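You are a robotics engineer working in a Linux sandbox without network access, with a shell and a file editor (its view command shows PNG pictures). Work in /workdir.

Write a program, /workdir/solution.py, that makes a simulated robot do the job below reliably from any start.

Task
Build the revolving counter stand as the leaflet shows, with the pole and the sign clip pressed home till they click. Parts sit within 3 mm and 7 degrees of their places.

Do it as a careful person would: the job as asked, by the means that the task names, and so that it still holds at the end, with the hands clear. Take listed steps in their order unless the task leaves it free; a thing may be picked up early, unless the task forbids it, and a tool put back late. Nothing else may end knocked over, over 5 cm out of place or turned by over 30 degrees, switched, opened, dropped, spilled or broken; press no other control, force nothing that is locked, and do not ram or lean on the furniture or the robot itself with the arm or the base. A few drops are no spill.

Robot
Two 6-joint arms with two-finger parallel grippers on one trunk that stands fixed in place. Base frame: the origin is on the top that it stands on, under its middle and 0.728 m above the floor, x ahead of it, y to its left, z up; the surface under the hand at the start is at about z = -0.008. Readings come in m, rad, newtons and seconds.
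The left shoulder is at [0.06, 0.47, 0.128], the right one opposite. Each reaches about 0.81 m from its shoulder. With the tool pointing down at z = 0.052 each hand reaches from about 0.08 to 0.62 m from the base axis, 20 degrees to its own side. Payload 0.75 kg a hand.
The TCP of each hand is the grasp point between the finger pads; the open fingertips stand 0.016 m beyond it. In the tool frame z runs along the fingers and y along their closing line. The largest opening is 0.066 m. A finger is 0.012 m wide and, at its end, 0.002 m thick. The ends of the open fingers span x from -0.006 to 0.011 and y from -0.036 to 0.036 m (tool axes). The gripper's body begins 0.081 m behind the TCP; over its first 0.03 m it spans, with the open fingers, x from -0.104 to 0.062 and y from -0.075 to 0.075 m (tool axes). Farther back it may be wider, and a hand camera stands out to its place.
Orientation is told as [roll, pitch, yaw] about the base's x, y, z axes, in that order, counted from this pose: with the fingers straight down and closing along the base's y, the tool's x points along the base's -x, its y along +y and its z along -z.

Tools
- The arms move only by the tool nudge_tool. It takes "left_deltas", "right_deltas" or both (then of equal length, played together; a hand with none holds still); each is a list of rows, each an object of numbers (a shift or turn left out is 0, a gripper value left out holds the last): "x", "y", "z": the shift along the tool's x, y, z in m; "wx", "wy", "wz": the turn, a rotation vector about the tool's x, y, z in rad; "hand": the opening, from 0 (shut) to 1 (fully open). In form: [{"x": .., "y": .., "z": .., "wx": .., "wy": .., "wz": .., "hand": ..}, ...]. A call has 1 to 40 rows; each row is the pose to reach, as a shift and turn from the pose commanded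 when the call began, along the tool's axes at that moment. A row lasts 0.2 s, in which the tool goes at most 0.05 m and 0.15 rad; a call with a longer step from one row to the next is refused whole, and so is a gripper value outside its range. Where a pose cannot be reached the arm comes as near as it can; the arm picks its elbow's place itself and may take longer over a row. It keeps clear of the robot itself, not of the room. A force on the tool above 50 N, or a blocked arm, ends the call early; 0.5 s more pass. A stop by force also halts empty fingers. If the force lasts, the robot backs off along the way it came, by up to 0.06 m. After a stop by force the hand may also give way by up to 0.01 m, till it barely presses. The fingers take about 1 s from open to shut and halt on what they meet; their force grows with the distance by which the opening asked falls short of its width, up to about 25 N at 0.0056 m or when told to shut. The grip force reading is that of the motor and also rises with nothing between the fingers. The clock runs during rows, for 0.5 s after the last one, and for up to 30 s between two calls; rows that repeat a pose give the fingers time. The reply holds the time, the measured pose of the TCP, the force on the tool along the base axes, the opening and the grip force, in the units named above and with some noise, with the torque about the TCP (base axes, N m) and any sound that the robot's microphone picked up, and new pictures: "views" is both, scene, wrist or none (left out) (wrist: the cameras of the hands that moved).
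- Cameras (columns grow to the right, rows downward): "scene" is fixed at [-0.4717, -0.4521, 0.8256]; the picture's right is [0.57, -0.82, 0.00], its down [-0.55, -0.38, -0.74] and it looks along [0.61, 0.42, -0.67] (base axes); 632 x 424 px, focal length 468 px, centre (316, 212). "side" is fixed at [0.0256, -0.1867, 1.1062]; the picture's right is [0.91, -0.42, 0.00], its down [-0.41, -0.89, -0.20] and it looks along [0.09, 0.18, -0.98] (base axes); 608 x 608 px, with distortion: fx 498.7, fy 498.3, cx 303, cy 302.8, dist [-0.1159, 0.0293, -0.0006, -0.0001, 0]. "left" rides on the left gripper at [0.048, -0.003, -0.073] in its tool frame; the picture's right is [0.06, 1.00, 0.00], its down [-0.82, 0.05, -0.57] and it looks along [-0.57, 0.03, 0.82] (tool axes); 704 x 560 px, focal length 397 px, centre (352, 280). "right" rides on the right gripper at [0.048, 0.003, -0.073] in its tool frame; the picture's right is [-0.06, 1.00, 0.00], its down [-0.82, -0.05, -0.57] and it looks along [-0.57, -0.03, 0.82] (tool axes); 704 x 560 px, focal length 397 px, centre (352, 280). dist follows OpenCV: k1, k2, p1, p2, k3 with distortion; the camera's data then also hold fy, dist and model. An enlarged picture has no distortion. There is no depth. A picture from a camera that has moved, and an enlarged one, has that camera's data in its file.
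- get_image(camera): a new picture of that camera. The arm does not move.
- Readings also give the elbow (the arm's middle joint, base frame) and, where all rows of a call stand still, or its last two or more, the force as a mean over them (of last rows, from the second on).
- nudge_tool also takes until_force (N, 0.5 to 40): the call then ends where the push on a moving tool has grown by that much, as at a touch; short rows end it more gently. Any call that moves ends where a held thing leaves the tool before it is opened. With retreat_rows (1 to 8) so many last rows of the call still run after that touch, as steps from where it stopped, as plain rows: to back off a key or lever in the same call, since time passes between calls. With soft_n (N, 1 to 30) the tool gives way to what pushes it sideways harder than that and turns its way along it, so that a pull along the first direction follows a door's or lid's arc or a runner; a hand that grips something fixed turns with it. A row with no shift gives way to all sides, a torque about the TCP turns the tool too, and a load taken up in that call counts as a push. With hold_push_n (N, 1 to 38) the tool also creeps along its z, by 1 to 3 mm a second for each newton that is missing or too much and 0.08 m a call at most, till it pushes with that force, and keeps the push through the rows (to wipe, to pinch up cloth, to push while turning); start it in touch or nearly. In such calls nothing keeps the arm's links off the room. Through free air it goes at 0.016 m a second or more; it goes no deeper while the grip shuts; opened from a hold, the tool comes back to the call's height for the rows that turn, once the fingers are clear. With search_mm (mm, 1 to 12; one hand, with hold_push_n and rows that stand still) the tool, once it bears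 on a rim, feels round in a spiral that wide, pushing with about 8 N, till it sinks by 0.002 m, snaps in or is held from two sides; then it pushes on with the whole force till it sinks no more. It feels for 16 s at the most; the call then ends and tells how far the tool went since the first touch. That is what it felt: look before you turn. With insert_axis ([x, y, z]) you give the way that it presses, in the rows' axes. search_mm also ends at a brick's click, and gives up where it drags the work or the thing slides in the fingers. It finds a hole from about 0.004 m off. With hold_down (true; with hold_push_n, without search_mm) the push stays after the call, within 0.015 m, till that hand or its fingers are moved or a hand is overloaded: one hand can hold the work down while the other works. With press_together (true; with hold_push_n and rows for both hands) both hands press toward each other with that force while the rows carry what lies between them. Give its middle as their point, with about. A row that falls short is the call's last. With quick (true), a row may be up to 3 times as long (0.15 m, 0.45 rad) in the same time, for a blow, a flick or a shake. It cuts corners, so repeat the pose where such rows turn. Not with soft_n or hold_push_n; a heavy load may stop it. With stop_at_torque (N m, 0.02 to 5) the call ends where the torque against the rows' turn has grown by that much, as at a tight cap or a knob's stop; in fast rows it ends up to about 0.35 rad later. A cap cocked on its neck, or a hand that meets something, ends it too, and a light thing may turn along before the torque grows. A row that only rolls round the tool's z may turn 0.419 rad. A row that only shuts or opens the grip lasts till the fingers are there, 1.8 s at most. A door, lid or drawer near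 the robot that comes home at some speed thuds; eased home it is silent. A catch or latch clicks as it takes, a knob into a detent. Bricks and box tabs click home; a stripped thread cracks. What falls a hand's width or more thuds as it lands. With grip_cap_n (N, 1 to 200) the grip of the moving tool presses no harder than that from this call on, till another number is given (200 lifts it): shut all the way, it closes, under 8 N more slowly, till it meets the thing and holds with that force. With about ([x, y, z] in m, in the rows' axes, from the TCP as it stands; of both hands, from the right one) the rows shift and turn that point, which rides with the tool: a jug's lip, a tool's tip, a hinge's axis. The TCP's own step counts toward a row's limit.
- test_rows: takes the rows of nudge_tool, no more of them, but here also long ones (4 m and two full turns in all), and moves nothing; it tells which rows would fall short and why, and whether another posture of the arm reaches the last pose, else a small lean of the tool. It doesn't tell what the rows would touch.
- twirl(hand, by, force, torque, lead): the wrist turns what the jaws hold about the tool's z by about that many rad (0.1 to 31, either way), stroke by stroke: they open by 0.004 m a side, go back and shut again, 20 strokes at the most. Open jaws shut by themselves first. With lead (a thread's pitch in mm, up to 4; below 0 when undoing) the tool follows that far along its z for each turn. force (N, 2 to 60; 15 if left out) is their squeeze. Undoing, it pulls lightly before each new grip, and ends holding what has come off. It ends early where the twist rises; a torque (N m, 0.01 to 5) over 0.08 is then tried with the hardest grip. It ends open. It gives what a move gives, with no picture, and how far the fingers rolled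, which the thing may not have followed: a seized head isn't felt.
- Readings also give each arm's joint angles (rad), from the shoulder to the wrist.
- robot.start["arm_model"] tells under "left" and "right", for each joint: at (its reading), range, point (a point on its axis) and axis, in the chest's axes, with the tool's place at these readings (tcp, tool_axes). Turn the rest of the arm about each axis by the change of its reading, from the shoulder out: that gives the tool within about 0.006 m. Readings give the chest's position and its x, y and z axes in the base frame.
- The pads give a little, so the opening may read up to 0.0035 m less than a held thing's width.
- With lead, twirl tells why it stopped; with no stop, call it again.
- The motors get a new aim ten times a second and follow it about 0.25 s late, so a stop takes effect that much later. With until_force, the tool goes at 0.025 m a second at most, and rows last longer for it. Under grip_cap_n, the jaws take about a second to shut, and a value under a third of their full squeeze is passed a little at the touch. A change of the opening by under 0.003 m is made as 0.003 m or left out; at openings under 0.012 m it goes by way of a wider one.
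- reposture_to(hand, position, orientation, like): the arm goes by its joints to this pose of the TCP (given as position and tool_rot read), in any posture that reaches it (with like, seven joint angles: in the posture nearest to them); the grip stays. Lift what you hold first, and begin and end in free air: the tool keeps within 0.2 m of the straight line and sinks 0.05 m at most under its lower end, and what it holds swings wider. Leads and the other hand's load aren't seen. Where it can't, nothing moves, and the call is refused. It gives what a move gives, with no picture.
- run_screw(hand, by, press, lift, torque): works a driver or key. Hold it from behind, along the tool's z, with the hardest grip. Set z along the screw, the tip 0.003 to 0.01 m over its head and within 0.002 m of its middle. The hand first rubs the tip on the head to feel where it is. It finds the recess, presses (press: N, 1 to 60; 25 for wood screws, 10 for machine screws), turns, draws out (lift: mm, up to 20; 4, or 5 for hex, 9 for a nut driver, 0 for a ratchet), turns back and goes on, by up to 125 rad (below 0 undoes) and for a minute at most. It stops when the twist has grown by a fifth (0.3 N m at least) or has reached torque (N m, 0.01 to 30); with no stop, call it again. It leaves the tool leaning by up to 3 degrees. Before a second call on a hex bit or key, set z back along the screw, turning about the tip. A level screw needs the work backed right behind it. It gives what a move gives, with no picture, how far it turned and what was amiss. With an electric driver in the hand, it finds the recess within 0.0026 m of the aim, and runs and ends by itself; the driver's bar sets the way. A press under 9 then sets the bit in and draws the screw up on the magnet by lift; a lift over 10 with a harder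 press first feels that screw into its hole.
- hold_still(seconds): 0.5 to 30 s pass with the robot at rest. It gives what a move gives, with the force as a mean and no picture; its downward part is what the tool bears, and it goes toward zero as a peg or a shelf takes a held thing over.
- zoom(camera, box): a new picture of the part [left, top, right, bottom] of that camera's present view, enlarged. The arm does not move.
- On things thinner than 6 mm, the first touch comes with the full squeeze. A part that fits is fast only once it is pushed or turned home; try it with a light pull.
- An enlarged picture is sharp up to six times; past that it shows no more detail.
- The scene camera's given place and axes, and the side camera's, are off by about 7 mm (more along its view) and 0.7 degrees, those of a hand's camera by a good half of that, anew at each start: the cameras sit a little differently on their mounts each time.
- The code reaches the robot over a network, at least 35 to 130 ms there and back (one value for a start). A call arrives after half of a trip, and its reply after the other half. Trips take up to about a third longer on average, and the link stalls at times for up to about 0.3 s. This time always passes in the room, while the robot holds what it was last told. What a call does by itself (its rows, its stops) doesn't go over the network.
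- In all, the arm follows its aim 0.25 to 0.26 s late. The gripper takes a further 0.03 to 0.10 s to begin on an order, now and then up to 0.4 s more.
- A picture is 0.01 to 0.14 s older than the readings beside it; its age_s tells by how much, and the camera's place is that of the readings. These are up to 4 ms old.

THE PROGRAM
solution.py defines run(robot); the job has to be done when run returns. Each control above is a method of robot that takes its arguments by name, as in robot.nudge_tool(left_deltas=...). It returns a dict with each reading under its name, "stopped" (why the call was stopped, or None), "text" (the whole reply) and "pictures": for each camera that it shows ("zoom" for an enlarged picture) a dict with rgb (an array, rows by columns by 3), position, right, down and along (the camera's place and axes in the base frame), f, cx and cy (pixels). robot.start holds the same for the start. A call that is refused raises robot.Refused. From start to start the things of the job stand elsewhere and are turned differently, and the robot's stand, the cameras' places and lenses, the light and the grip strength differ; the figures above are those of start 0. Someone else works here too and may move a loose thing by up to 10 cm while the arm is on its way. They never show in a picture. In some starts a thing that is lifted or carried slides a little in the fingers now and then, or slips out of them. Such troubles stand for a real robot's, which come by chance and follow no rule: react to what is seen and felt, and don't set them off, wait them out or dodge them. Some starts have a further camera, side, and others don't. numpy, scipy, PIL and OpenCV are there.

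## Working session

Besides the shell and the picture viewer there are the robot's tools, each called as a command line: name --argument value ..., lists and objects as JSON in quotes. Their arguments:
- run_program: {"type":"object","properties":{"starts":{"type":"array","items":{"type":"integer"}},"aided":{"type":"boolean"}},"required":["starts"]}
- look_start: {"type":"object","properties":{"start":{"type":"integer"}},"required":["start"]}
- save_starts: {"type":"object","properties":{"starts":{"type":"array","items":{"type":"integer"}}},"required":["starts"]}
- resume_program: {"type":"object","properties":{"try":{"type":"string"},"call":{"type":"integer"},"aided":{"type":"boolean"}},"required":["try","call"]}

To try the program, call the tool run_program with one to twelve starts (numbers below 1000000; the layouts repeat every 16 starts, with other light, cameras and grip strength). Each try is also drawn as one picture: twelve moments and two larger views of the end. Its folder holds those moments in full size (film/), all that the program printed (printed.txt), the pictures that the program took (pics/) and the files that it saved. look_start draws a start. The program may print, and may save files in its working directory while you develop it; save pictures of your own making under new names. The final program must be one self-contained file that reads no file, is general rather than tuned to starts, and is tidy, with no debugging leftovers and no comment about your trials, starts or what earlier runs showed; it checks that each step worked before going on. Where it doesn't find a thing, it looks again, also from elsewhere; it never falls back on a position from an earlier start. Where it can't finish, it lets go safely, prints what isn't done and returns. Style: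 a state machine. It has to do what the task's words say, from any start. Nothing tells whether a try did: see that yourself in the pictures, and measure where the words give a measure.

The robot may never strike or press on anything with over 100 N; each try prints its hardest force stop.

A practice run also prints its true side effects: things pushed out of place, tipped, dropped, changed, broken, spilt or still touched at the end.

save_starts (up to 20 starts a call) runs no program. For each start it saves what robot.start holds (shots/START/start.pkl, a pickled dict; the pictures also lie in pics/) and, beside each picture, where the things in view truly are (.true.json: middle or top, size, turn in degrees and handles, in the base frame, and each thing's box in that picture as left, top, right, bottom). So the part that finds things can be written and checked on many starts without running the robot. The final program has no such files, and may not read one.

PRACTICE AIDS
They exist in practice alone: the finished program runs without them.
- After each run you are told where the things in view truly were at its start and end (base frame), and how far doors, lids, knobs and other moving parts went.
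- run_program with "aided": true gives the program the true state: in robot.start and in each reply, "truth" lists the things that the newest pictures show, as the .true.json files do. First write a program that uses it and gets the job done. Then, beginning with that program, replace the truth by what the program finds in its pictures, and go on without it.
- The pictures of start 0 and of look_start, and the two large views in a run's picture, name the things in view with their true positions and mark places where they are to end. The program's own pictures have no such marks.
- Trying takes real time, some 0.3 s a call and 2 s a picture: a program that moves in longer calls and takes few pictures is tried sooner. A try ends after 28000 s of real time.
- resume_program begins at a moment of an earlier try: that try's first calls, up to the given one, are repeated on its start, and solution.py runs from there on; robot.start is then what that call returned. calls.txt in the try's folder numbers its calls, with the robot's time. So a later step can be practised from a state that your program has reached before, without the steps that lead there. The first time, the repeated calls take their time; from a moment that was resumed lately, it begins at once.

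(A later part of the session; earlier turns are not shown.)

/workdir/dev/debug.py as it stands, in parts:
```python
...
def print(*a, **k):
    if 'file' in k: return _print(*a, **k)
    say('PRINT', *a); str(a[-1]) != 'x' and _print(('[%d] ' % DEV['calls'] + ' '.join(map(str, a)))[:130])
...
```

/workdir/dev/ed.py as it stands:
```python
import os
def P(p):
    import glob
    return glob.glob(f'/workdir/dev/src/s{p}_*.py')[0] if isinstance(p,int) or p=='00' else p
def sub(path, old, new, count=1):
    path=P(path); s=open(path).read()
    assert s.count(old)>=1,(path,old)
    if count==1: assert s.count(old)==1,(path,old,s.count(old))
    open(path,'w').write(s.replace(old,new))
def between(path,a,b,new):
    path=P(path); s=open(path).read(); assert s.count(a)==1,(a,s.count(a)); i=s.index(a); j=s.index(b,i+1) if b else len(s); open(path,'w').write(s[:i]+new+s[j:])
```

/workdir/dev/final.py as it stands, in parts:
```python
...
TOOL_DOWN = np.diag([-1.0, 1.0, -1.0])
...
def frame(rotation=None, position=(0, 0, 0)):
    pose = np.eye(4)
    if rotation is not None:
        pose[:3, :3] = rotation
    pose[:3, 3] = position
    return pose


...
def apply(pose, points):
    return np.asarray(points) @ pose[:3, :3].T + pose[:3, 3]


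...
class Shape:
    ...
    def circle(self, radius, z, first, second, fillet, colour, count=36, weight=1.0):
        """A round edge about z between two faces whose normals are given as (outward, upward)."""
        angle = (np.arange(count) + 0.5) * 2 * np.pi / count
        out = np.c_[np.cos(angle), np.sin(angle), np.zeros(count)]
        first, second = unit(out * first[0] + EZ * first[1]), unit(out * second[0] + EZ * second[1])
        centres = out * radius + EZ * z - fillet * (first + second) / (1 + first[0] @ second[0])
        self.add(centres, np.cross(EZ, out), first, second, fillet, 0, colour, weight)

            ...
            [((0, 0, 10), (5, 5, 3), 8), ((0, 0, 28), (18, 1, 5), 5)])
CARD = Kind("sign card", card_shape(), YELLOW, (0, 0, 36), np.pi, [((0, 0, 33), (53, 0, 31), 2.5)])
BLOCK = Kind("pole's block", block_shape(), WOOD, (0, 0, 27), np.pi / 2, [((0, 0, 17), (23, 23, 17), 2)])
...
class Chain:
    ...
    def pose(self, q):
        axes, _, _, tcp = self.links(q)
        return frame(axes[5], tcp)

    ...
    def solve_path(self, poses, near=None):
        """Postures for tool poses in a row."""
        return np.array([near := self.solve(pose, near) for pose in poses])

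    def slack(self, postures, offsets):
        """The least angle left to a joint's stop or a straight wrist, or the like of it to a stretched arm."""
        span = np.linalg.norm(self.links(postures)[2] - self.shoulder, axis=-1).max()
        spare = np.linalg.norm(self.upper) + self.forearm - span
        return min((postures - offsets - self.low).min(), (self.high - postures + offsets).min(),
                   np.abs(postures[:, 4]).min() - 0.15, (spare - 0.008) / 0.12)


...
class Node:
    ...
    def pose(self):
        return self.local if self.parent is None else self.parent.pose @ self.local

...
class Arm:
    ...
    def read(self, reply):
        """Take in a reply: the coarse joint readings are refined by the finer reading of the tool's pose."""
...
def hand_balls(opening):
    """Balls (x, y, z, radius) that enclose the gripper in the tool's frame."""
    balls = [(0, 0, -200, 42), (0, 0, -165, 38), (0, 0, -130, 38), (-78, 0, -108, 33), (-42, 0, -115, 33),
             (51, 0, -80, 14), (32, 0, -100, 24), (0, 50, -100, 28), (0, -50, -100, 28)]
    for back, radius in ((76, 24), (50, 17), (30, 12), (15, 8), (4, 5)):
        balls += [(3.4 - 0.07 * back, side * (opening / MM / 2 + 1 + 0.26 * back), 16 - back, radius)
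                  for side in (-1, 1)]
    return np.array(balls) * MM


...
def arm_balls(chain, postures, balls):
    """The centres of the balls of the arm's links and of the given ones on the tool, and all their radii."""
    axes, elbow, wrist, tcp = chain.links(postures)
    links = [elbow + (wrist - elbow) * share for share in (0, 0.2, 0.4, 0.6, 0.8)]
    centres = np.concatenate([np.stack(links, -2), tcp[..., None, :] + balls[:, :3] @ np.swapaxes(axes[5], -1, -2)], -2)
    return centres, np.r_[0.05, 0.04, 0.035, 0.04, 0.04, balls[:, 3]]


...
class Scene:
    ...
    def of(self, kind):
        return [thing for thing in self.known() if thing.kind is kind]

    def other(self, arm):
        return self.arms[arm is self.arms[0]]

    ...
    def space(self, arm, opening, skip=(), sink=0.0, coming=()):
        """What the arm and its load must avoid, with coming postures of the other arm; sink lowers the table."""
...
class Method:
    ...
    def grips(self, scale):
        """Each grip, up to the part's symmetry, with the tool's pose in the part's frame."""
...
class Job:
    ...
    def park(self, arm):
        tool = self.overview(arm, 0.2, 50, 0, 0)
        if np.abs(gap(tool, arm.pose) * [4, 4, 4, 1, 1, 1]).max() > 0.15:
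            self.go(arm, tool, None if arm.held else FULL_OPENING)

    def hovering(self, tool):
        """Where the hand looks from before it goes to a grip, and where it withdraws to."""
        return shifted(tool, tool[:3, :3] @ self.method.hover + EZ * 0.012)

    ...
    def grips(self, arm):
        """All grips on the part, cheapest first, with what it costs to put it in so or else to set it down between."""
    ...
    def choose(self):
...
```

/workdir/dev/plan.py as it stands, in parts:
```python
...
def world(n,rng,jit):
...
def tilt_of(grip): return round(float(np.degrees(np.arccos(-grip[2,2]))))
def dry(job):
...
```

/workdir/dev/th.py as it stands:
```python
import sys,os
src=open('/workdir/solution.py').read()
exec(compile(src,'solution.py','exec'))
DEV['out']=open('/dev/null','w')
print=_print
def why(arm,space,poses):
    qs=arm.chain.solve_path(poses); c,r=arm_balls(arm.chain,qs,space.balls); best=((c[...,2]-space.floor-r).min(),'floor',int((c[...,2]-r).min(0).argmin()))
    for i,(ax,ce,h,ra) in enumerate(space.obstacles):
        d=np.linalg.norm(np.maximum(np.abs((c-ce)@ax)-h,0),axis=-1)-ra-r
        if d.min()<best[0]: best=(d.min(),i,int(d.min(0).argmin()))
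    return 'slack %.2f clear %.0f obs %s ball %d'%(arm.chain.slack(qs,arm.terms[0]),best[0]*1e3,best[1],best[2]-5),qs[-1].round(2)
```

```bash
cd /workdir/dev; cat plan.py; time python3 plan.py 0 2>&1 | cut -c1-260
```

```text
"""plan.py [jitter] : dry-run the planner on the true layouts"""
import pickle,json,glob,sys,time,numpy as np
np.set_printoptions(precision=2,suppress=True,linewidth=200)
exec(open('final.py').read())
def truth(n):
    T={}
    for f in glob.glob(f'/workdir/shots/{n}/**/*.true.json',recursive=True):
        for e in json.load(open(f))['things']: T[(e['name'],tuple(e['centre']))]=e
    return list(T.values())
def teleport(self,corners,opening=None,**k):
    self.motors=np.array(corners[-1]); self.opening=self.opening if opening is None else opening
Arm.travel=teleport
Scene.sight_fingers=lambda *a:None
def world(n,rng,jit):
    class R: start=pickle.load(open(f'/workdir/shots/{n}/start.pkl','rb'))
    job=Job(R); sc=job.scene; T=truth(n); g=lambda name:[e for e in T if e['name']==name]
    s=sc.belief.scale=g('stand pole')[0]['size'][2]/0.25 if not jit else rng.uniform(.92,1.075)
    d=np.r_[rng.uniform(-1,1,2)*jit,0]; z=g('cast stand foot')[0]['foot_top_z'][0]+rng.uniform(-1,1)*jit*0.7; sc.table.local[2,3]=z
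    def add(kind,e,dx=0):
        lie,w=RESTS[kind][0]; yaw=e['yaw']*DEG
        pose=upright(np.r_[e['centre'][:2],z]+d-flat(yaw)*dx*s,yaw)@frame(lie[:3,:3],lie[:3,3]*s)
        t=Node(sc.belief,kind,*sc.resting(pose,kind,w)); sc.things.append(t)
        if kind in HOLDERS: sc.holders[t]=upright(t.pose[:3,3],yaw)
        return t
    add(FOOT,g('cast stand foot')[0]); b=add(BLOCK,g('stand pole')[0]); add(RING,g('bearing ring')[0]); add(HUB,g('hook hub')[0])
    for e in g('display hook'): add(HOOK,e,0.0423)
    add(CLIP,g('sign clip')[0]); add(CARD,g('sign card')[0])
    sc.things.append(Node(sc.belief,POLE,b,upright(EZ*5*MM),spread(1,1)))
    e=g('leaflet')[0]; nrm=flat(e['yaw']*DEG+np.pi/2); t=e['centre']-nrm*e['size'][1]/2+d; size=e['size'][0]/LEAFLET_WIDTH
    board=upright((t[0],t[1],z),heading(nrm))@frame(rot(EY*LEAFLET_LEAN)); half=np.array([0.1,LEAFLET_WIDTH*size/2+0.01,LEAFLET_LENGTH*size/2+0.005])
    sc.leaflet=[lump(board,half*[1,0,1],half,0.004)]
    for a in sc.arms: a.motors=a.reach([job.overview(a,0.2,50,0,0)])[0]
    return job
def tilt_of(grip): return round(float(np.degrees(np.arccos(-grip[2,2]))))
def dry(job):
    out=[]; n=0
    while len(job.fitted)<9:
        n+=1
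        if n>22: raise Setback('LOOP')
        job.choose(); st=job.choose_hand()
        if st==job.turn_hub:
            space=job.scene.space(job.arm,0.0,job.hooks())
            c,h,t=cheapest([(job.awkwardness(job.arm,space,job.pushing(h,t))+2*t,h,t) for h,t in product(job.hooks(),np.array([20,32,42,52])*DEG)])
            if len(job.hooks())==1 or c==np.inf: out.append('turn%d%s'%(round(t/DEG),'!!' if c==np.inf else ''))
            job.go(job.arm,job.pushing(h,t)[0],0.0)
            job.base.local=stepped(job.base.local,np.r_[0,0,0,EZ*job.hub_turn()]); continue
        arm,part,g=job.arm,job.part,job.grip; c=job.choose_grip(arm,job.grips(arm),part.pose)[0]
        job.go(arm,job.hovering(part.pose@g.pose),g.opening); neg=arm.motors[4]<0
        arm.motors=arm.reach([part.pose@g.pose],arm.motors)[0]; arm.opening=g.width; job.hold()
        arm.motors=arm.reach([shifted(arm.pose,EZ*k*0.01) for k in range(1,6)],arm.motors)[-1]
        (cost,job.berth),job.offset=job.choose_seat(arm,part.local,g.opening),np.zeros(3)
        out.append('%s:%s%d%s%s(%.0f)'%(part.kind.name.split()[-1][:2],arm.side[0],tilt_of(g.pose),'-' if neg else '','W' if g.cost>=8 else '',c))
        if cost>DETOUR and part.kind in (RING,HUB,CLIP):
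            t=time.time(); job.change_grip(); job.go(arm,job.aim(0.04)[0]); out[-1]+='STAGE%s%.0fs'%(job.place()[:2,3].round(2),time.time()-t)
            arm.motors=arm.reach([job.aim(0)[0]],arm.motors)[0]; arm.held=None; arm.opening=g.opening; part.attach(*job.berth)
            arm.motors=arm.reach([job.hovering(arm.pose)],arm.motors)[0]; yield out; continue
        if cost>DETOUR: out[-1]+='SEAT%.0f'%cost
        job.go(arm,job.aim(job.travel()+0.028)[0]); job.stand_by()
        if len(job.cameras)<2: out[-1]+='NOWIT'
        arm.motors=arm.reach([job.aim(0)[0]],arm.motors)[0]; arm.held=None; arm.opening=g.opening
        part.attach(*job.berth); job.fitted.append(part)
        o=job.scene.other(arm); cl=job.scene.space(o,FULL_OPENING).clearance(o.motors)
        arm.motors=arm.reach([job.hovering(arm.pose)],arm.motors)[0]; cl=min(cl,job.scene.space(o,FULL_OPENING).clearance(o.motors))
        if cl<0.02: out[-1]+='CLOSE%.0f'%(cl*1e3)
        yield out
if __name__=='__main__':
    jit=float(sys.argv[1]) if len(sys.argv)>1 else 0
    for n in (map(int,sys.argv[3:]) if sys.argv[3:] else range(16)):
        job=world(n,np.random.default_rng(n+100*int(sys.argv[2]) if len(sys.argv)>2 else n),jit); out=[]; t0=time.time()
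        try:
            for out in dry(job): pass
            msg=''
        except Setback as e: msg='SETBACK '+str(e)+' '+job.part.kind.name
        print(n,' '.join(out),msg,'%.0fs'%(time.time()-t0),flush=True)
0 po:l3(1) ri:l22(2) hu:l22(4) ho:r32(4) turn20 ho:r32(4) ho:r32(4) ho:r32(4) cl:r40(3) ca:r48(4)  3s
1 po:l3(1) ri:l22(2) hu:l22(3) ho:r32(4) turn32 ho:r32(4) ho:r32(4) ho:r32(4) cl:r55-(4) ca:r48(4)  3s
2 po:l3(1) ri:l22(2) hu:l22(4) ho:r32(3) turn32 ho:r32(4) ho:r32(4) ho:r32(4) cl:r55-(5) ca:r48(4)  3s
3 po:l3(1) ri:l12(3) hu:l22(3) ho:r40(4) turn42 ho:r40(4) ho:r40(5) ho:r40(5) cl:r55-(4) ca:r55(4)  3s
4 po:l3(1) ri:l22(2) hu:l22(4) ho:r32(3) turn20 ho:r32(3) ho:r32(4) ho:r32(4) cl:r55-(4) ca:r48(4)  3s
5 po:l3(1) ri:l22(2) hu:l22(4) ho:r32(3) turn20 ho:r32(4) ho:r32(4) ho:r32(4) cl:r40(3) ca:r30(4)  2s
6 po:l3(1) ri:l22(2) hu:l22(3) ho:r32(4) turn32 ho:r32(4) ho:r32(4) ho:r32(4) cl:r55-(4) ca:r55(3)  3s
7 po:l3(1) ri:l22(2) hu:l22(3) ho:r32(4) turn32 ho:r32(4) ho:r32(4) ho:r32(4) cl:l40(2) ca:r40(5)  3s
8 po:l10(2) ri:l22(2) hu:l22(3) ho:r32(3) turn20 ho:r32(4) ho:r32(4) ho:r32(4) cl:r32(5) ca:r55(3)  3s
9 po:l3(1) ri:l22(2) hu:l22(4) ho:r32(4) turn32 ho:r32(4) ho:r32(4) ho:r32(4) cl:r24(13)STAGE[ 0.22 -0.08]2s cl:r40(3) ca:r55(3)  6s
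10 po:l10(2) ri:l22(2) hu:l22(4) ho:r32(3) turn20 ho:r32(4) ho:r32(4) ho:r32(4) cl:r40(4) ca:r48(4)  3s
11 po:l3(1) ri:l22(2) hu:l22(3) ho:r32(3) turn32 ho:r32(4) ho:r32(4) ho:r32(4) cl:r55-(4) ca:r55(3)  3s
12 po:l3(1) ri:l22(2) hu:l22(2) ho:r32(3) turn32 ho:r32(3) ho:r32(4) ho:r32(4) cl:r40(4) ca:r40(5)  3s
13 po:l3(1) ri:l22(2) hu:l22(6) ho:r32(3) turn20 ho:r32(4) ho:r32(4) ho:r32(4) cl:r40(3) ca:r30(5)  2s
14 po:l3(1) ri:l22(2) hu:l22(6) ho:r32(4) turn32 ho:r32(4) ho:r32(4) ho:r32(4) cl:r40(4) ca:r55(5)  2s
15 po:l3(1) ri:l22(2) hu:l22(2) ho:r32(4) turn32 ho:r32(4) ho:r32(4) ho:r32(4) cl:r55-(4) ca:r48(4)  3s
real	0m48.128s
user	0m47.963s
sys	0m0.136s
```

```bash
cd /workdir/dev; ls ../runs/026_start75/film; grep -n "^29[89]\|^30[0-6]" ../runs/026_start75/calls.txt | cut -c1-100
```

```text
00_0s.png
01_30s.png
02_56s.png
03_82s.png
04_109s.png
05_128s.png
06_164s.png
07_194s.png
08_242s.png
09_305s.png
10_357s.png
11_435s.png
298:298 362.4 s get_image
299:299 363.9 s nudge_tool
300:300 364.8 s nudge_tool
301:301 365.6 s nudge_tool
302:302 366.4 s nudge_tool
303:303 367.1 s nudge_tool
304:304 367.9 s nudge_tool
305:305 369.1 s nudge_tool
306:306 371.2 s nudge_tool
```

```bash
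cd /workdir/dev; cat > hb.py <<'E'
exec(open('th.py').read())
ims=[]
for n in (0,3):
    st=pickle.load(open(f'/workdir/shots/{n}/start.pkl','rb'))
    for cam in ('scene','side'):
        if cam not in st['pictures']: continue
        p=st['pictures'][cam]; K=6
        R=np.array([p['right'],p['down'],p['along']]); pos=np.array(p['position'])
        tool=frame(Rotation.from_euler('xyz',st['right_tool_rot']).as_matrix()@TOOL_DOWN,st['right_position'])
        def pr(x):
            c=(apply(tool,x)-pos)@R.T; u=c[...,:2]/c[...,2:]
            if p.get('dist') is not None: r2=(u**2).sum(-1,keepdims=True); u=u*(1+p['dist'][0]*r2+p['dist'][1]*r2*r2)
            return u*p['f']+[p['cx'],p['cy']],c[...,2]
        c0=pr(np.array([0,0,-0.08]))[0].astype(int)
        im=cv2.resize(p['rgb'][c0[1]-60:c0[1]+60,c0[0]-60:c0[0]+60,::-1],None,fx=K,fy=K,interpolation=cv2.INTER_CUBIC)
        im=(255*(im/255.)**0.6).astype(np.uint8)
        for b in hand_balls(0.066):
            u,z=pr(b[:3]); cv2.circle(im,tuple(((u-c0+60.5)*K).astype(int).tolist()),int(b[3]/z*p['f']*K),(0,255,255),1)
        ims.append(im)
cv2.imwrite('m.png',np.hstack(ims[:2]))
E
python3 hb.py
```

```text
(no output)
```

View /workdir/dev/m.png

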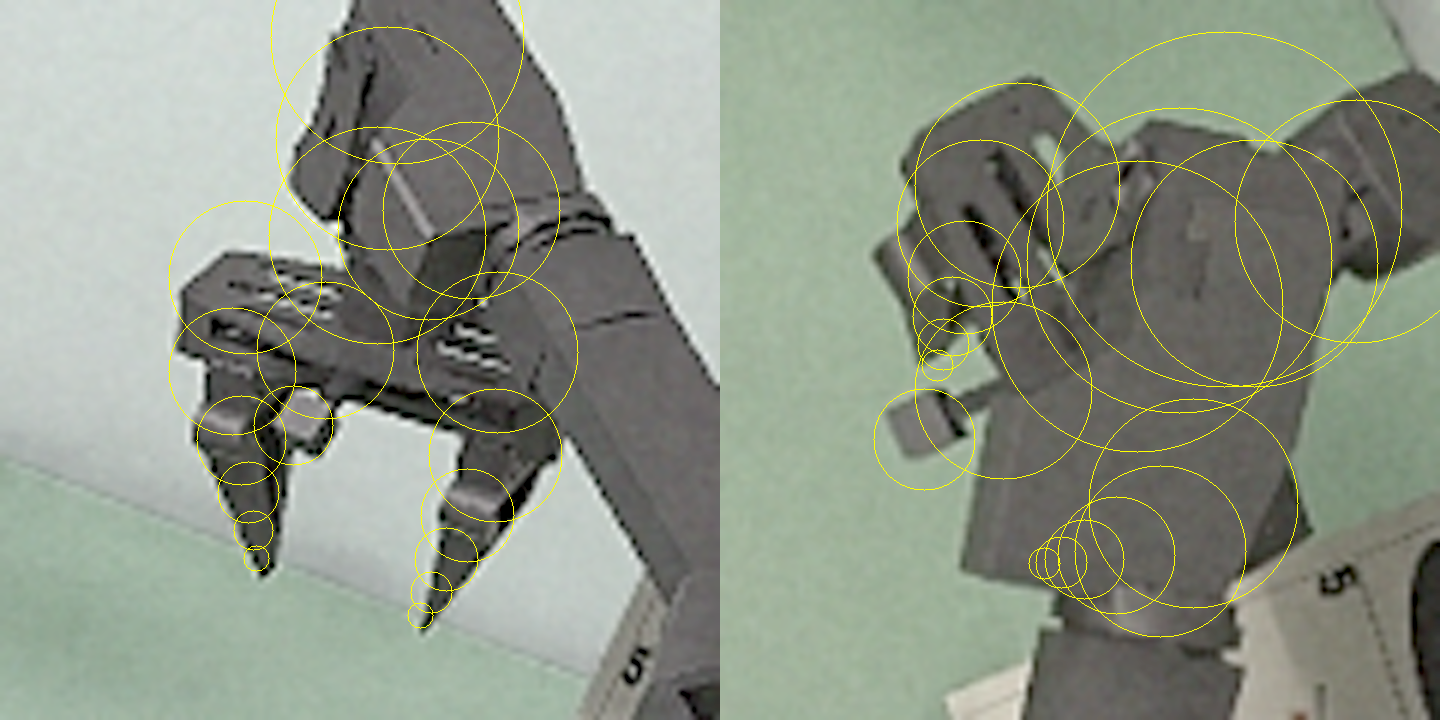

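```bash
cd /workdir/dev; cat build.py; python3 - <<'E'
from ed import *
sub(60,"(0, 50, -100, 28), (0, -50, -100, 28)]","(0, 53, -97, 35), (0, -53, -97, 35)]")
E
python3 build.py; (python3 plan.py 0 2>&1 | cut -c1-260) > /tmp/p0.txt & (sleep 3; python3 plan.py 0.015 1 2>&1 | cut -c1-260) > /tmp/p1.txt; wait; cat /tmp/p0.txt; echo; cat /tmp/p1.txt
```

```text
import glob,sys,os
os.chdir(os.path.dirname(os.path.abspath(__file__)))
src=''.join(open(f).read() for f in sorted(glob.glob('src/s*.py')))
open('final.py','w').write(src)
extra=''.join(open(f).read() for f in sys.argv[1:] if f!='final')
open('../solution.py','w').write(src if 'final' in sys.argv else src+extra+open('debug.py').read())
compile(open('../solution.py').read(),'solution.py','exec'); print(len(src.splitlines()),'lines')
2122 lines
0 po:l3(1) ri:l22(2) hu:l22(4) ho:r32(4) turn20 ho:r32(4) ho:r32(4) ho:r32(4) cl:r40(3) ca:r48(4)  3s
1 po:l3(1) ri:l22(2) hu:l22(3) ho:r32(4) turn32 ho:r32(4) ho:r32(4) ho:r32(4) cl:r55-(4) ca:r48(4)  3s
2 po:l3(1) ri:l22(2) hu:l22(4) ho:r32(3) turn32 ho:r32(4) ho:r32(4) ho:r32(6) cl:r32(7) ca:r48(4)  3s
3 po:l3(1) ri:l12(3) hu:l22(3) ho:r40(4) turn42 ho:r40(4) ho:r40(5) ho:r40(5) cl:r55-(4) ca:r55(4)  4s
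4 po:l3(1) ri:l22(2) hu:l22(4) ho:r32(3) turn20 ho:r32(3) ho:r32(4) ho:r24(6) cl:r55-(4) ca:r48(4)  3s
5 po:l3(1) ri:l22(2) hu:l22(4) ho:r32(3) turn20 ho:r32(4) ho:r32(4) ho:r32(4) cl:r40(3) ca:r30(4)  2s
6 po:l3(1) ri:l22(2) hu:l22(3) ho:r32(4) turn32 ho:r32(4) ho:r32(4) ho:r32(4) cl:r48(4) ca:r55(3)  3s
7 po:l3(1) ri:l22(2) hu:l22(3) ho:r32(4) turn32 ho:r32(4) ho:r32(4) ho:r32(4) cl:l40(2) ca:r30(5)  3s
8 po:l10(2) ri:l22(2) hu:l22(3) ho:r32(3) turn20 ho:r32(4) ho:r32(4) ho:r32(4) cl:r32(5) ca:r55(3)  3s
9 po:l3(1) ri:l22(2) hu:l22(4) ho:r32(4) turn32 ho:r32(4) ho:r32(4) ho:r32(4) cl:r24(13)STAGE[ 0.22 -0.08]2s cl:r40(3) ca:r55(3)  6s
10 po:l10(2) ri:l22(2) hu:l22(4) ho:r32(4) turn20 ho:r32(4) ho:r32(4) ho:r17(6) cl:r40(4) ca:r30(4)  3s
11 po:l3(1) ri:l22(2) hu:l22(3) ho:r32(3) turn32 ho:r32(4) ho:r32(4) ho:r32(4) cl:r32(7) ca:r55(3)  4s
12 po:l3(1) ri:l22(2) hu:l22(2) ho:r32(3) turn32 ho:r32(3) ho:r32(4) ho:r32(4) cl:r40(4) ca:r40(5)  3s
13 po:l3(1) ri:l22(2) hu:l14(7) ho:r32(3) turn20 ho:r32(4) ho:r32(4) ho:r24(5) cl:r40(3) ca:r30(5)  2s
14 po:l3(1) ri:l22(2) hu:l22(6) ho:r32(4) turn32 ho:r32(4) ho:r32(4) ho:r32(4) cl:r40(4) ca:r55(5)  3s
15 po:l3(1) ri:l22(2) hu:l22(2) ho:r32(4) turn32 ho:r32(4) ho:r32(4) ho:r32(5) cl:r55-(5) ca:r48(4)  3s

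0 po:l3(1) ri:l22(2) hu:l22(4) ho:r32(4) turn32 ho:r32(4) ho:r32(4) ho:r32(4) cl:r40(3) ca:r48(4)  3s
1 po:l3(1) ri:l22(2) hu:l22(3) ho:r32(4) turn32 ho:r32(4) ho:r32(4) ho:r32(4) cl:r55-(4) ca:r55(4)  3s
2 po:l3(1) ri:l22(2) hu:l22(4) ho:r32(3) turn32 ho:r32(4) ho:r32(4) ho:r32(4) cl:r55-(5) ca:r48(4)  3s
3 po:l3(1) ri:l12(2) hu:l14(3) ho:r32(4) turn32 ho:r32(4) ho:r32(4) ho:r32(4) cl:r55-(4) ca:r48(4)  3s
4 po:l10(2) ri:l22(2) hu:l22(4) ho:r32(3) turn20 ho:r32(4) ho:r32(4) SETBACK the hook is out of reach hook 2s
5 po:l10(2) ri:l22(2) hu:l22(4) ho:r32(3) turn20 ho:r32(4) ho:r32(4) ho:r32(4) cl:r40(3) ca:r40(5)  3s
6 po:l3(1) ri:l22(2) hu:l30(5) ho:r32(4) turn32 ho:r32(4) ho:r32(4) ho:r32(4) cl:r40(4) ca:r55(4)  3s
7 po:l3(1) ri:l22(2) hu:l22(3) ho:r32(4) turn32 ho:r32(4) ho:r32(4) ho:r32(4) cl:l40(2) ca:r55(5)  3s
8 po:l10(2) ri:l22(2) hu:l22(3) ho:r32(3) turn20 ho:r32(4) ho:r32(4) ho:r32(4) cl:r32(5) ca:r48(3)  3s
9 po:l3(1) ri:l12(2) hu:l22(4) ho:r32(4) turn32 ho:r32(4) ho:r32(4) ho:r32(4) cl:r24(13)STAGE[ 0.21 -0.1 ]2s cl:r40(3) ca:r48(3)  6s
10 po:l18(2) ri:l22(3) hu:l22(4) ho:r32(3) turn20 ho:r32(4) ho:r32(4) ho:r32(4) cl:r40(4) ca:r30(4)  2s
11 po:l3(1) ri:l22(2) hu:l22(3) ho:r32(3) turn20 ho:r32(3) ho:r32(3) ho:r32(4) cl:r24(6) ca:r48(4)  4s
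12 po:l3(1) ri:l22(2) hu:l22(2) ho:r32(3) turn32 ho:r32(3) ho:r32(4) ho:r32(4) cl:r40(4) ca:r40(5)  3s
13 po:l3(1) ri:l22(2) hu:l22(4) ho:r32(3) turn20 ho:r32(4) ho:r32(4) ho:r24(6) cl:r40(3) ca:r55(5)  2s
14 po:l3(1) ri:l22(2) hu:l22(5) ho:r32(4) turn32 ho:r32(4) ho:r32(4) ho:r32(4) cl:r40(4) ca:r55(5)  3s
15 po:l3(1) ri:l22(2) hu:l22(2) ho:r32(4) turn32 ho:r32(4) ho:r32(4) ho:r32(4) cl:r55-(5) ca:r48(4)  3s
```

```bash
cd /workdir/dev; cat > cardall.py <<'E'
import pickle,sys,glob,numpy as np
for d in sorted(sum((glob.glob(f'/workdir/runs/{a}*') for a in sys.argv[1:]),[]),key=lambda d:int(d.split('start')[1])%16):
    try: start,log,_=pickle.load(open(d+'/rec.pkl','rb'))
    except Exception as e: continue
    last=None; out=[]
    for i,(n,k,r) in enumerate([(0,0,start)]+log):
        for e in r.get('truth') or []:
            if e['name']=='sign card':
                cur=np.r_[np.array(e['centre'])*1e3,e.get('tilt',0)]
                if last is not None and np.linalg.norm(cur-last)>1.5 and 'right_position' in r and np.linalg.norm(np.array(r['right_position'])*1e3-cur[:3])>70 and cur[2]<100: out.append((i,(cur-last).round().tolist()))
                if last is None or np.linalg.norm(cur-last)>1.5: last=cur
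    if out: print(int(d.split('start')[1])%16,d[-11:],out)
E
python3 cardall.py 019 020 021 022 023 024 025 026 027 028
cat > why4.py <<'E'
import sys; sys.argv=sys.argv[:1]
exec(open('plan.py').read().split("if __name__")[0])
def why(arm,space,poses):
    qs=arm.chain.solve_path(poses); c,r=arm_balls(arm.chain,qs,space.balls); best=((c[...,2]-space.floor-r).min(),'floor',int((c[...,2]-r).min(0).argmin()),0)
    for i,(ax,ce,h,ra) in enumerate(space.obstacles):
        d=np.linalg.norm(np.maximum(np.abs((c-ce)@ax)-h,0),axis=-1)-ra-r
        if d.min()<best[0]: best=(d.min(),(i,(h*1e3).round().tolist()),int(d.min(0).argmin()),int(d.min(1).argmin()))
    return 'slack %.2f clear %.0f obs %s ball %d pose %d'%(arm.chain.slack(qs,arm.terms[0]),best[0]*1e3,best[1],best[2]-5,best[3])
for n,jit,seed in ((2,0,2),(4,0,4),(4,0.015,104),(10,0,10),(13,0,13)):
    job=world(n,np.random.default_rng(seed),jit)
    for out in dry(job):
        if len(job.fitted)==6: break
    job.choose(); arm=job.arm; job.park(job.scene.other(arm)); print(n)
    for g in job.method.grips(job.scale):
        tool=job.part.pose@g.pose; print('  ',tilt_of(g.pose),why(arm,job.scene.space(arm,g.opening,[job.part],0.015),[job.hovering(tool),tool]))
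E
python3 why4.py
```

```text
11 024_start59 [(290, [1.0, 1.0, 0.0, -2.0]), (293, [4.0, 0.0, -1.0, 6.0])]
11 026_start75 [(299, [0.0, 4.0, 5.0, 3.0]), (306, [-1.0, -4.0, -6.0, 1.0])]
11 028_start91 [(318, [3.0, 1.0, 0.0, 0.0]), (319, [2.0, 0.0, -1.0, 4.0])]
2
   32 slack 0.48 clear 0 obs (11, [35.0, 35.0, 20.0]) ball 7 pose 1
   40 slack 0.40 clear -3 obs (11, [35.0, 35.0, 20.0]) ball 7 pose 1
   48 slack 0.30 clear -5 obs (11, [35.0, 35.0, 20.0]) ball 7 pose 1
   24 slack 0.46 clear 4 obs (11, [35.0, 35.0, 20.0]) ball 7 pose 1
   55 slack 0.22 clear -7 obs (11, [35.0, 35.0, 20.0]) ball 7 pose 1
   17 slack 0.45 clear 7 obs (42, [20.0, 25.0, 13.0]) ball 17 pose 1
   10 slack 0.44 clear 7 obs (42, [20.0, 25.0, 13.0]) ball 17 pose 1
4
   32 slack 0.47 clear 0 obs (11, [35.0, 35.0, 20.0]) ball 7 pose 1
   40 slack 0.41 clear -4 obs (11, [35.0, 35.0, 20.0]) ball 7 pose 1
   48 slack 0.30 clear -7 obs (11, [35.0, 35.0, 20.0]) ball 7 pose 1
   24 slack 0.45 clear 5 obs (11, [35.0, 35.0, 20.0]) ball 7 pose 1
   55 slack 0.22 clear -10 obs (11, [35.0, 35.0, 20.0]) ball 7 pose 1
   17 slack 0.44 clear 7 obs (42, [20.0, 25.0, 13.0]) ball 17 pose 1
   10 slack 0.43 clear 7 obs (42, [20.0, 25.0, 13.0]) ball 17 pose 1
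4
   32 slack 0.45 clear -10 obs (11, [35.0, 35.0, 20.0]) ball 7 pose 1
   40 slack 0.36 clear -13 obs (11, [35.0, 35.0, 20.0]) ball 7 pose 1
   48 slack 0.26 clear -16 obs (11, [35.0, 35.0, 20.0]) ball 7 pose 1
   24 slack 0.42 clear -6 obs (11, [35.0, 35.0, 20.0]) ball 7 pose 1
   55 slack 0.19 clear -17 obs (11, [35.0, 35.0, 20.0]) ball 7 pose 1
   17 slack 0.40 clear -4 obs (11, [35.0, 35.0, 20.0]) ball 10 pose 1
   10 slack 0.39 clear -3 obs (11, [35.0, 35.0, 20.0]) ball 10 pose 1
10
   32 slack 0.43 clear -4 obs (11, [35.0, 35.0, 20.0]) ball 7 pose 1
   40 slack 0.44 clear -10 obs (11, [35.0, 35.0, 20.0]) ball 7 pose 1
   48 slack 0.31 clear -16 obs (11, [35.0, 35.0, 20.0]) ball 7 pose 1
   24 slack 0.42 clear 2 obs (11, [35.0, 35.0, 20.0]) ball 7 pose 1
   55 slack 0.22 clear -19 obs (11, [35.0, 35.0, 20.0]) ball 7 pose 1
   17 slack 0.42 clear 6 obs (42, [18.0, 23.0, 12.0]) ball 17 pose 1
   10 slack 0.42 clear 6 obs (42, [18.0, 23.0, 12.0]) ball 17 pose 1
13
   32 slack 0.42 clear 0 obs (11, [35.0, 35.0, 20.0]) ball 7 pose 1
   40 slack 0.43 clear -7 obs (11, [35.0, 35.0, 20.0]) ball 7 pose 1
   48 slack 0.35 clear -14 obs (11, [35.0, 35.0, 20.0]) ball 7 pose 1
   24 slack 0.42 clear 6 obs (42, [18.0, 22.0, 11.0]) ball 17 pose 1
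   55 slack 0.25 clear -20 obs (11, [35.0, 35.0, 20.0]) ball 7 pose 1
   17 slack 0.42 clear 6 obs (42, [18.0, 22.0, 11.0]) ball 17 pose 1
   10 slack 0.43 clear 5 obs (42, [18.0, 22.0, 11.0]) ball 17 pose 1
```

```bash
cd /workdir/dev; python3 - <<'E'
from ed import *
sub(60,"(0, 53, -97, 35), (0, -53, -97, 35)]","(0, 52, -97, 28), (0, -52, -97, 28)]")
sub(20,"[((0, 0, 33), (53, 0, 31), 2.5)])","[((0, 0, 37), (53, 0, 27), 10)])")
E
python3 build.py; (python3 plan.py 0 2>&1 | cut -c1-260) > /tmp/p0.txt & (sleep 3; python3 plan.py 0.015 1 2>&1 | cut -c1-260) > /tmp/p1.txt; wait; cat /tmp/p0.txt; echo; cat /tmp/p1.txt; (python3 plan.py 0.015 2 2>&1 | grep -E "SETB|STAGE|!!|NOWIT|CLOSE|SEAT") > /tmp/p2.txt & (python3 plan.py 0.015 3 2>&1 | grep -E "SETB|STAGE|!!|NOWIT|CLOSE|SEAT") > /tmp/p3.txt; wait; echo; cat /tmp/p2.txt /tmp/p3.txt
```

```text
2122 lines
0 po:l3(1) ri:l22(2) hu:l22(4) ho:r32(4) turn20 ho:r32(4) ho:r32(4) ho:r32(4) cl:r40(3) ca:r48(4)  3s
1 po:l3(1) ri:l22(2) hu:l22(3) ho:r32(4) turn32 ho:r32(4) ho:r32(4) ho:r32(4) cl:r55-(4) ca:r48(4)  3s
2 po:l3(1) ri:l22(2) hu:l22(4) ho:r32(3) turn32 ho:r32(4) ho:r32(4) ho:r32(4) cl:r32(7) ca:r48(4)  3s
3 po:l3(1) ri:l12(3) hu:l22(3) ho:r40(4) turn42 ho:r40(4) ho:r40(5) ho:r40(5) cl:r55-(4) ca:r55(4)  4s
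4 po:l3(1) ri:l22(2) hu:l22(4) ho:r32(3) turn20 ho:r32(3) ho:r32(4) ho:r32(4) cl:r55-(4) ca:r48(4)  3s
5 po:l3(1) ri:l22(2) hu:l22(4) ho:r32(3) turn20 ho:r32(4) ho:r32(4) ho:r32(4) cl:r40(3) ca:r30(4)  3s
6 po:l3(1) ri:l22(2) hu:l22(3) ho:r32(4) turn32 ho:r32(4) ho:r32(4) ho:r32(4) cl:r48(4) ca:r55(3)  3s
7 po:l3(1) ri:l22(2) hu:l22(3) ho:r32(4) turn32 ho:r32(4) ho:r32(4) ho:r32(4) cl:l40(2) ca:r40(5)  3s
8 po:l10(2) ri:l22(2) hu:l22(3) ho:r32(3) turn20 ho:r32(4) ho:r32(4) ho:r32(4) cl:r12(13)STAGE[ 0.26 -0.08]2s cl:r40(3) ca:r55(3)  5s
9 po:l3(1) ri:l22(2) hu:l22(4) ho:r32(4) turn32 ho:r32(4) ho:r32(4) ho:r32(4) cl:r12(13)STAGE[ 0.17 -0.11]2s cl:r40(3) ca:r55(3)  5s
10 po:l10(2) ri:l22(2) hu:l22(4) ho:r32(3) turn20 ho:r32(4) ho:r32(4) ho:r32(4) cl:r24(4) ca:r30(4)  2s
11 po:l3(1) ri:l22(2) hu:l22(3) ho:r32(3) turn32 ho:r32(4) ho:r32(4) ho:r32(4) cl:r32(7) ca:r55(3)  3s
12 po:l3(1) ri:l22(2) hu:l22(2) ho:r32(3) turn32 ho:r32(3) ho:r32(4) ho:r32(4) cl:r32(7) ca:r40(5)  3s
13 po:l3(1) ri:l22(2) hu:l22(6) ho:r32(3) turn20 ho:r32(4) ho:r32(4) ho:r32(4) cl:r40(3) ca:r30(5)  2s
14 po:l3(1) ri:l22(2) hu:l22(6) ho:r32(4) turn32 ho:r32(4) ho:r32(4) ho:r32(4) SETBACK no clear way was found sign clip 3s
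15 po:l3(1) ri:l22(2) hu:l22(2) ho:r32(4) turn32 ho:r32(4) ho:r32(4) ho:r32(4) cl:r55-(5) ca:r48(4)  3s

0 po:l3(1) ri:l22(2) hu:l22(4) ho:r32(4) turn32 ho:r32(4) ho:r32(4) ho:r32(4) cl:r40(3) ca:r48(4)  3s
1 po:l3(1) ri:l22(2) hu:l22(3) ho:r32(4) turn32 ho:r32(4) ho:r32(4) ho:r32(4) cl:r55-(4) ca:r55(3)  3s
2 po:l3(1) ri:l22(2) hu:l22(4) ho:r32(3) turn32 ho:r32(4) ho:r32(4) ho:r32(4) cl:r55-(5) ca:r48(4)  3s
3 po:l3(1) ri:l12(2) hu:l22(3) ho:r32(4) turn32 ho:r32(4) ho:r32(4) ho:r32(4) cl:r55-(4) ca:r48(4)  3s
4 po:l10(2) ri:l22(2) hu:l22(4) ho:r32(3) turn20 ho:r32(3) ho:r32(4) SETBACK the hook is out of reach hook 2s
5 po:l10(2) ri:l22(2) hu:l22(4) ho:r32(3) turn20 ho:r32(4) ho:r32(4) ho:r32(4) cl:r40(4) ca:r48(4)  3s
6 po:l3(1) ri:l22(2) hu:l30(5) ho:r32(4) turn32 ho:r32(4) ho:r32(4) ho:r32(4) cl:r40(4) ca:r55(4)  3s
7 po:l3(1) ri:l22(2) hu:l22(3) ho:r32(4) turn32 ho:r32(4) ho:r32(4) ho:r32(4) cl:l40(2) ca:r40(5)  3s
8 po:l10(2) ri:l22(2) hu:l22(3) ho:r32(3) turn20 ho:r32(4) ho:r32(4) ho:r32(4) cl:r24(8) ca:r55(3)  3s
9 po:l3(1) ri:l12(2) hu:l22(4) ho:r32(4) turn32 ho:r32(4) ho:r32(4) ho:r32(4) cl:r12(13)STAGE[ 0.3  -0.06]2s cl:r40(3) ca:r48(3)  5s
10 po:l18(2) ri:l22(3) hu:l22(4) ho:r32(3) turn20 ho:r32(3) ho:r32(4) ho:r32(4) cl:r24(5) ca:r48(4)  3s
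11 po:l3(1) ri:l22(2) hu:l22(2) ho:r32(3) turn20 ho:r32(3) ho:r32(3) ho:r32(4) cl:r24(6) ca:r48(4)  3s
12 po:l3(1) ri:l22(2) hu:l22(2) ho:r32(3) turn32 ho:r32(3) ho:r32(4) ho:r32(4) cl:r32(6) ca:r40(5)  3s
13 po:l3(1) ri:l22(2) hu:l22(3) ho:r32(3) turn20 ho:r32(4) ho:r32(4) ho:r32(5) cl:r40(3) ca:r30(5)  2s
14 po:l3(1) ri:l22(2) hu:l22(5) ho:r32(4) turn32 ho:r32(4) ho:r32(4) ho:r32(4) SETBACK no clear way was found sign clip 3s
15 po:l3(1) ri:l22(2) hu:l22(2) ho:r32(4) turn32 ho:r32(4) ho:r32(4) ho:r32(4) cl:r55-(5) ca:r48(4)  3s

8 po:l10(2) ri:l22(2) hu:l22(3) ho:r32(3) turn20 ho:r32(4) ho:r32(4) ho:r32(4) cl:r12(13)STAGE[ 0.27 -0.1 ]2s cl:r40(3) ca:r55(3)  5s
9 po:l3(1) ri:l12(2) hu:l22(4) ho:r32(3) turn32 ho:r32(3) ho:r32(4) ho:r32(4) cl:r12(13)STAGE[ 0.24 -0.1 ]2s cl:r40(3) ca:r48(3)  6s
14 po:l3(1) ri:l22(2) hu:l22(4) ho:r32(3) turn32 ho:r32(4) ho:r32(4) ho:r32(4) SETBACK no clear way was found sign clip 3s
2 po:l3(1) ri:l22(2) hu:l22(4) ho:r32(4) turn32 ho:r32(4) ho:r32(4) ho:r32(4) cl:r24(12)STAGE[ 0.22 -0.08]2s cl:r40(3) ca:r55(4)  5s
8 po:l3(1) ri:l22(2) hu:l22(3) ho:r32(3) turn32 ho:r32(4) ho:r32(4) ho:r32(4) cl:r12(13)STAGE[ 0.22 -0.28]2s cl:r40(3) ca:r55(3)  5s
9 po:l3(1) ri:l12(2) hu:l22(4) ho:r32(3) turn32 ho:r32(3) ho:r32(4) ho:r32(4) cl:r12(13)STAGE[ 0.21 -0.1 ]2s cl:r40(3) ca:r48(3)  5s
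14 po:l3(1) ri:l22(2) hu:l22(7) ho:r32(4) turn32 ho:r32(4) ho:r32(4) ho:r32(4) SETBACK no clear way was found sign clip 3s
```

```bash
cd /workdir/dev; cat > why5.py <<'E'
exec(open('why4.py').read().split("for n,jit")[0])
import traceback
for n,jit,seed in ((14,0,14),(8,0,8),(12,0,12),(2,0,2),(11,0,11)):
    job=world(n,np.random.default_rng(seed),jit)
    for out in dry(job):
        if len(job.fitted)==7: break
    job.choose(); arm=job.arm; job.park(job.scene.other(arm)); print(n, job.part.pose[:3,3], job.scene.of(CARD)[0].pose[:3,3])
    for c,g in job.grips(arm)[:12]:
        tool=job.part.pose@g.pose; w=why(arm,job.scene.space(arm,g.opening,[job.part],0.015),[job.hovering(tool),tool])
        if not w.startswith('slack -'): print('  %.1f'%c,tilt_of(g.pose),w)
    try:
        for out in dry(job): pass
    except Setback as e:
        print(traceback.format_exc()[:600]); sp=job.scene.space(arm,arm.opening); print(why(arm,sp,[arm.pose]), arm.motors)
E
python3 why5.py
```

```text
14 [ 0.19 -0.13 -0.01] [ 0.21 -0.27 -0.  ]
  1.0 40 slack 0.44 clear -13 obs (37, [36.0, 0.0, 0.0]) ball 1 pose 0
  1.0 40 slack 0.60 clear -3 obs (39, [52.0, 0.0, 27.0]) ball 5 pose 1
  1.1 48 slack 0.31 clear 4 obs (38, [3.0, 0.0, 3.0]) ball -1 pose 0
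  1.1 48 slack 0.68 clear -6 obs (39, [52.0, 0.0, 27.0]) ball 6 pose 1
  2.2 55 slack 0.21 clear 12 obs (38, [3.0, 0.0, 3.0]) ball 3 pose 0
  2.2 55 slack 0.58 clear -7 obs (39, [52.0, 0.0, 27.0]) ball 6 pose 1
  3.6 60 slack 0.13 clear 10 obs (38, [3.0, 0.0, 3.0]) ball 3 pose 0
  3.6 60 slack 0.47 clear -6 obs (39, [52.0, 0.0, 27.0]) ball 6 pose 1
  6.8 32 slack 0.47 clear -26 obs (38, [3.0, 0.0, 3.0]) ball 1 pose 0
  6.8 32 slack 0.55 clear 2 obs (39, [52.0, 0.0, 27.0]) ball 5 pose 1
  11.0 24 slack 0.51 clear -4 obs (38, [3.0, 0.0, 3.0]) ball 1 pose 0
  11.0 24 slack 0.55 clear 11 obs (39, [52.0, 0.0, 27.0]) ball 5 pose 1
Traceback (most recent call last):
  File "/workdir/dev/why5.py", line 12, in <module>
    for out in dry(job): pass
               ~~~^^^^^
  File "<string>", line 48, in dry
  File "<string>", line 1582, in go
  File "<string>", line 1128, in route
Setback: no clear way was found

slack 0.56 clear 40 obs (42, [0.0, 0.0, 115.0]) ball 17 pose 0 [1.4  0.21 1.2  0.   1.17 0.  ]
8 [ 0.22 -0.15 -0.  ] [ 0.28 -0.25  0.  ]
  0.6 40 slack 0.14 clear -36 obs (34, [38.0, 0.0, 0.0]) ball 0 pose 0
  0.6 40 slack 0.20 clear -6 obs (39, [56.0, 0.0, 28.0]) ball 9 pose 1
  1.0 48 slack 0.11 clear -11 obs (34, [38.0, 0.0, 0.0]) ball 0 pose 0
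  1.0 48 slack 0.32 clear -8 obs (39, [56.0, 0.0, 28.0]) ball 9 pose 1
  2.1 32 slack 0.15 clear -5 obs (34, [38.0, 0.0, 0.0]) ball 0 pose 0
  2.1 32 slack 0.21 clear -3 obs (39, [56.0, 0.0, 28.0]) ball 9 pose 1
  2.2 55 slack 0.41 clear -9 obs (39, [56.0, 0.0, 28.0]) ball 9 pose 1
  3.5 60 slack 0.36 clear -14 obs (39, [56.0, 0.0, 28.0]) ball 8 pose 1
  11.0 24 slack 0.16 clear 26 obs (38, [3.0, 0.0, 3.0]) ball -1 pose 1
  11.0 24 slack 0.33 clear 2 obs (39, [56.0, 0.0, 28.0]) ball 9 pose 1
12 [ 0.19 -0.14 -0.  ] [ 0.21 -0.27  0.  ]
  0.8 40 slack 0.19 clear -35 obs (37, [35.0, 0.0, 0.0]) ball 0 pose 0
  0.8 40 slack 0.27 clear -5 obs (39, [52.0, 0.0, 26.0]) ball 5 pose 1
  1.0 48 slack 0.16 clear -39 obs (26, [7.0, 24.0, 9.0]) ball 0 pose 0
  1.0 48 slack 0.39 clear -10 obs (39, [52.0, 0.0, 26.0]) ball 6 pose 1
  2.2 55 slack 0.03 clear -41 obs (24, [9.0, 9.0, 0.0]) ball 0 pose 0
  2.2 55 slack 0.42 clear -17 obs (39, [52.0, 0.0, 26.0]) ball 6 pose 1
  3.2 32 slack 0.20 clear -30 obs (38, [3.0, 0.0, 3.0]) ball 1 pose 0
  3.2 32 slack 0.26 clear 1 obs (39, [52.0, 0.0, 26.0]) ball 5 pose 1
  3.6 60 slack 0.38 clear -17 obs (39, [52.0, 0.0, 26.0]) ball 6 pose 1
  11.0 24 slack 0.22 clear -13 obs (38, [3.0, 0.0, 3.0]) ball 1 pose 0
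  11.0 24 slack 0.35 clear 10 obs (39, [52.0, 0.0, 26.0]) ball 5 pose 1
2 [ 0.24 -0.09 -0.01] [ 0.25 -0.27 -0.  ]
  1.0 48 slack 0.01 clear 11 obs (39, [55.0, 0.0, 28.0]) ball 8 pose 1
  2.2 55 slack 0.22 clear -2 obs (39, [55.0, 0.0, 28.0]) ball 8 pose 1
  3.5 32 slack 0.08 clear 30 obs (4, [100.0, 237.0, 166.0]) ball 15 pose 1
  3.5 60 slack 0.41 clear -12 obs (39, [55.0, 0.0, 28.0]) ball 8 pose 1
  11.0 24 slack 0.29 clear 30 obs (4, [100.0, 237.0, 166.0]) ball 13 pose 1
11 [ 0.19 -0.11  0.  ] [ 0.25 -0.26  0.01]
  2.1 55 slack 0.18 clear -2 obs (39, [57.0, 0.0, 29.0]) ball 8 pose 1
  3.1 32 slack 0.07 clear 21 obs (39, [57.0, 0.0, 29.0]) ball 8 pose 1
  3.4 60 slack 0.33 clear -5 obs (39, [57.0, 0.0, 29.0]) ball 8 pose 1
  11.0 24 slack 0.28 clear 23 obs (38, [3.0, 0.0, 3.0]) ball 3 pose 0
```

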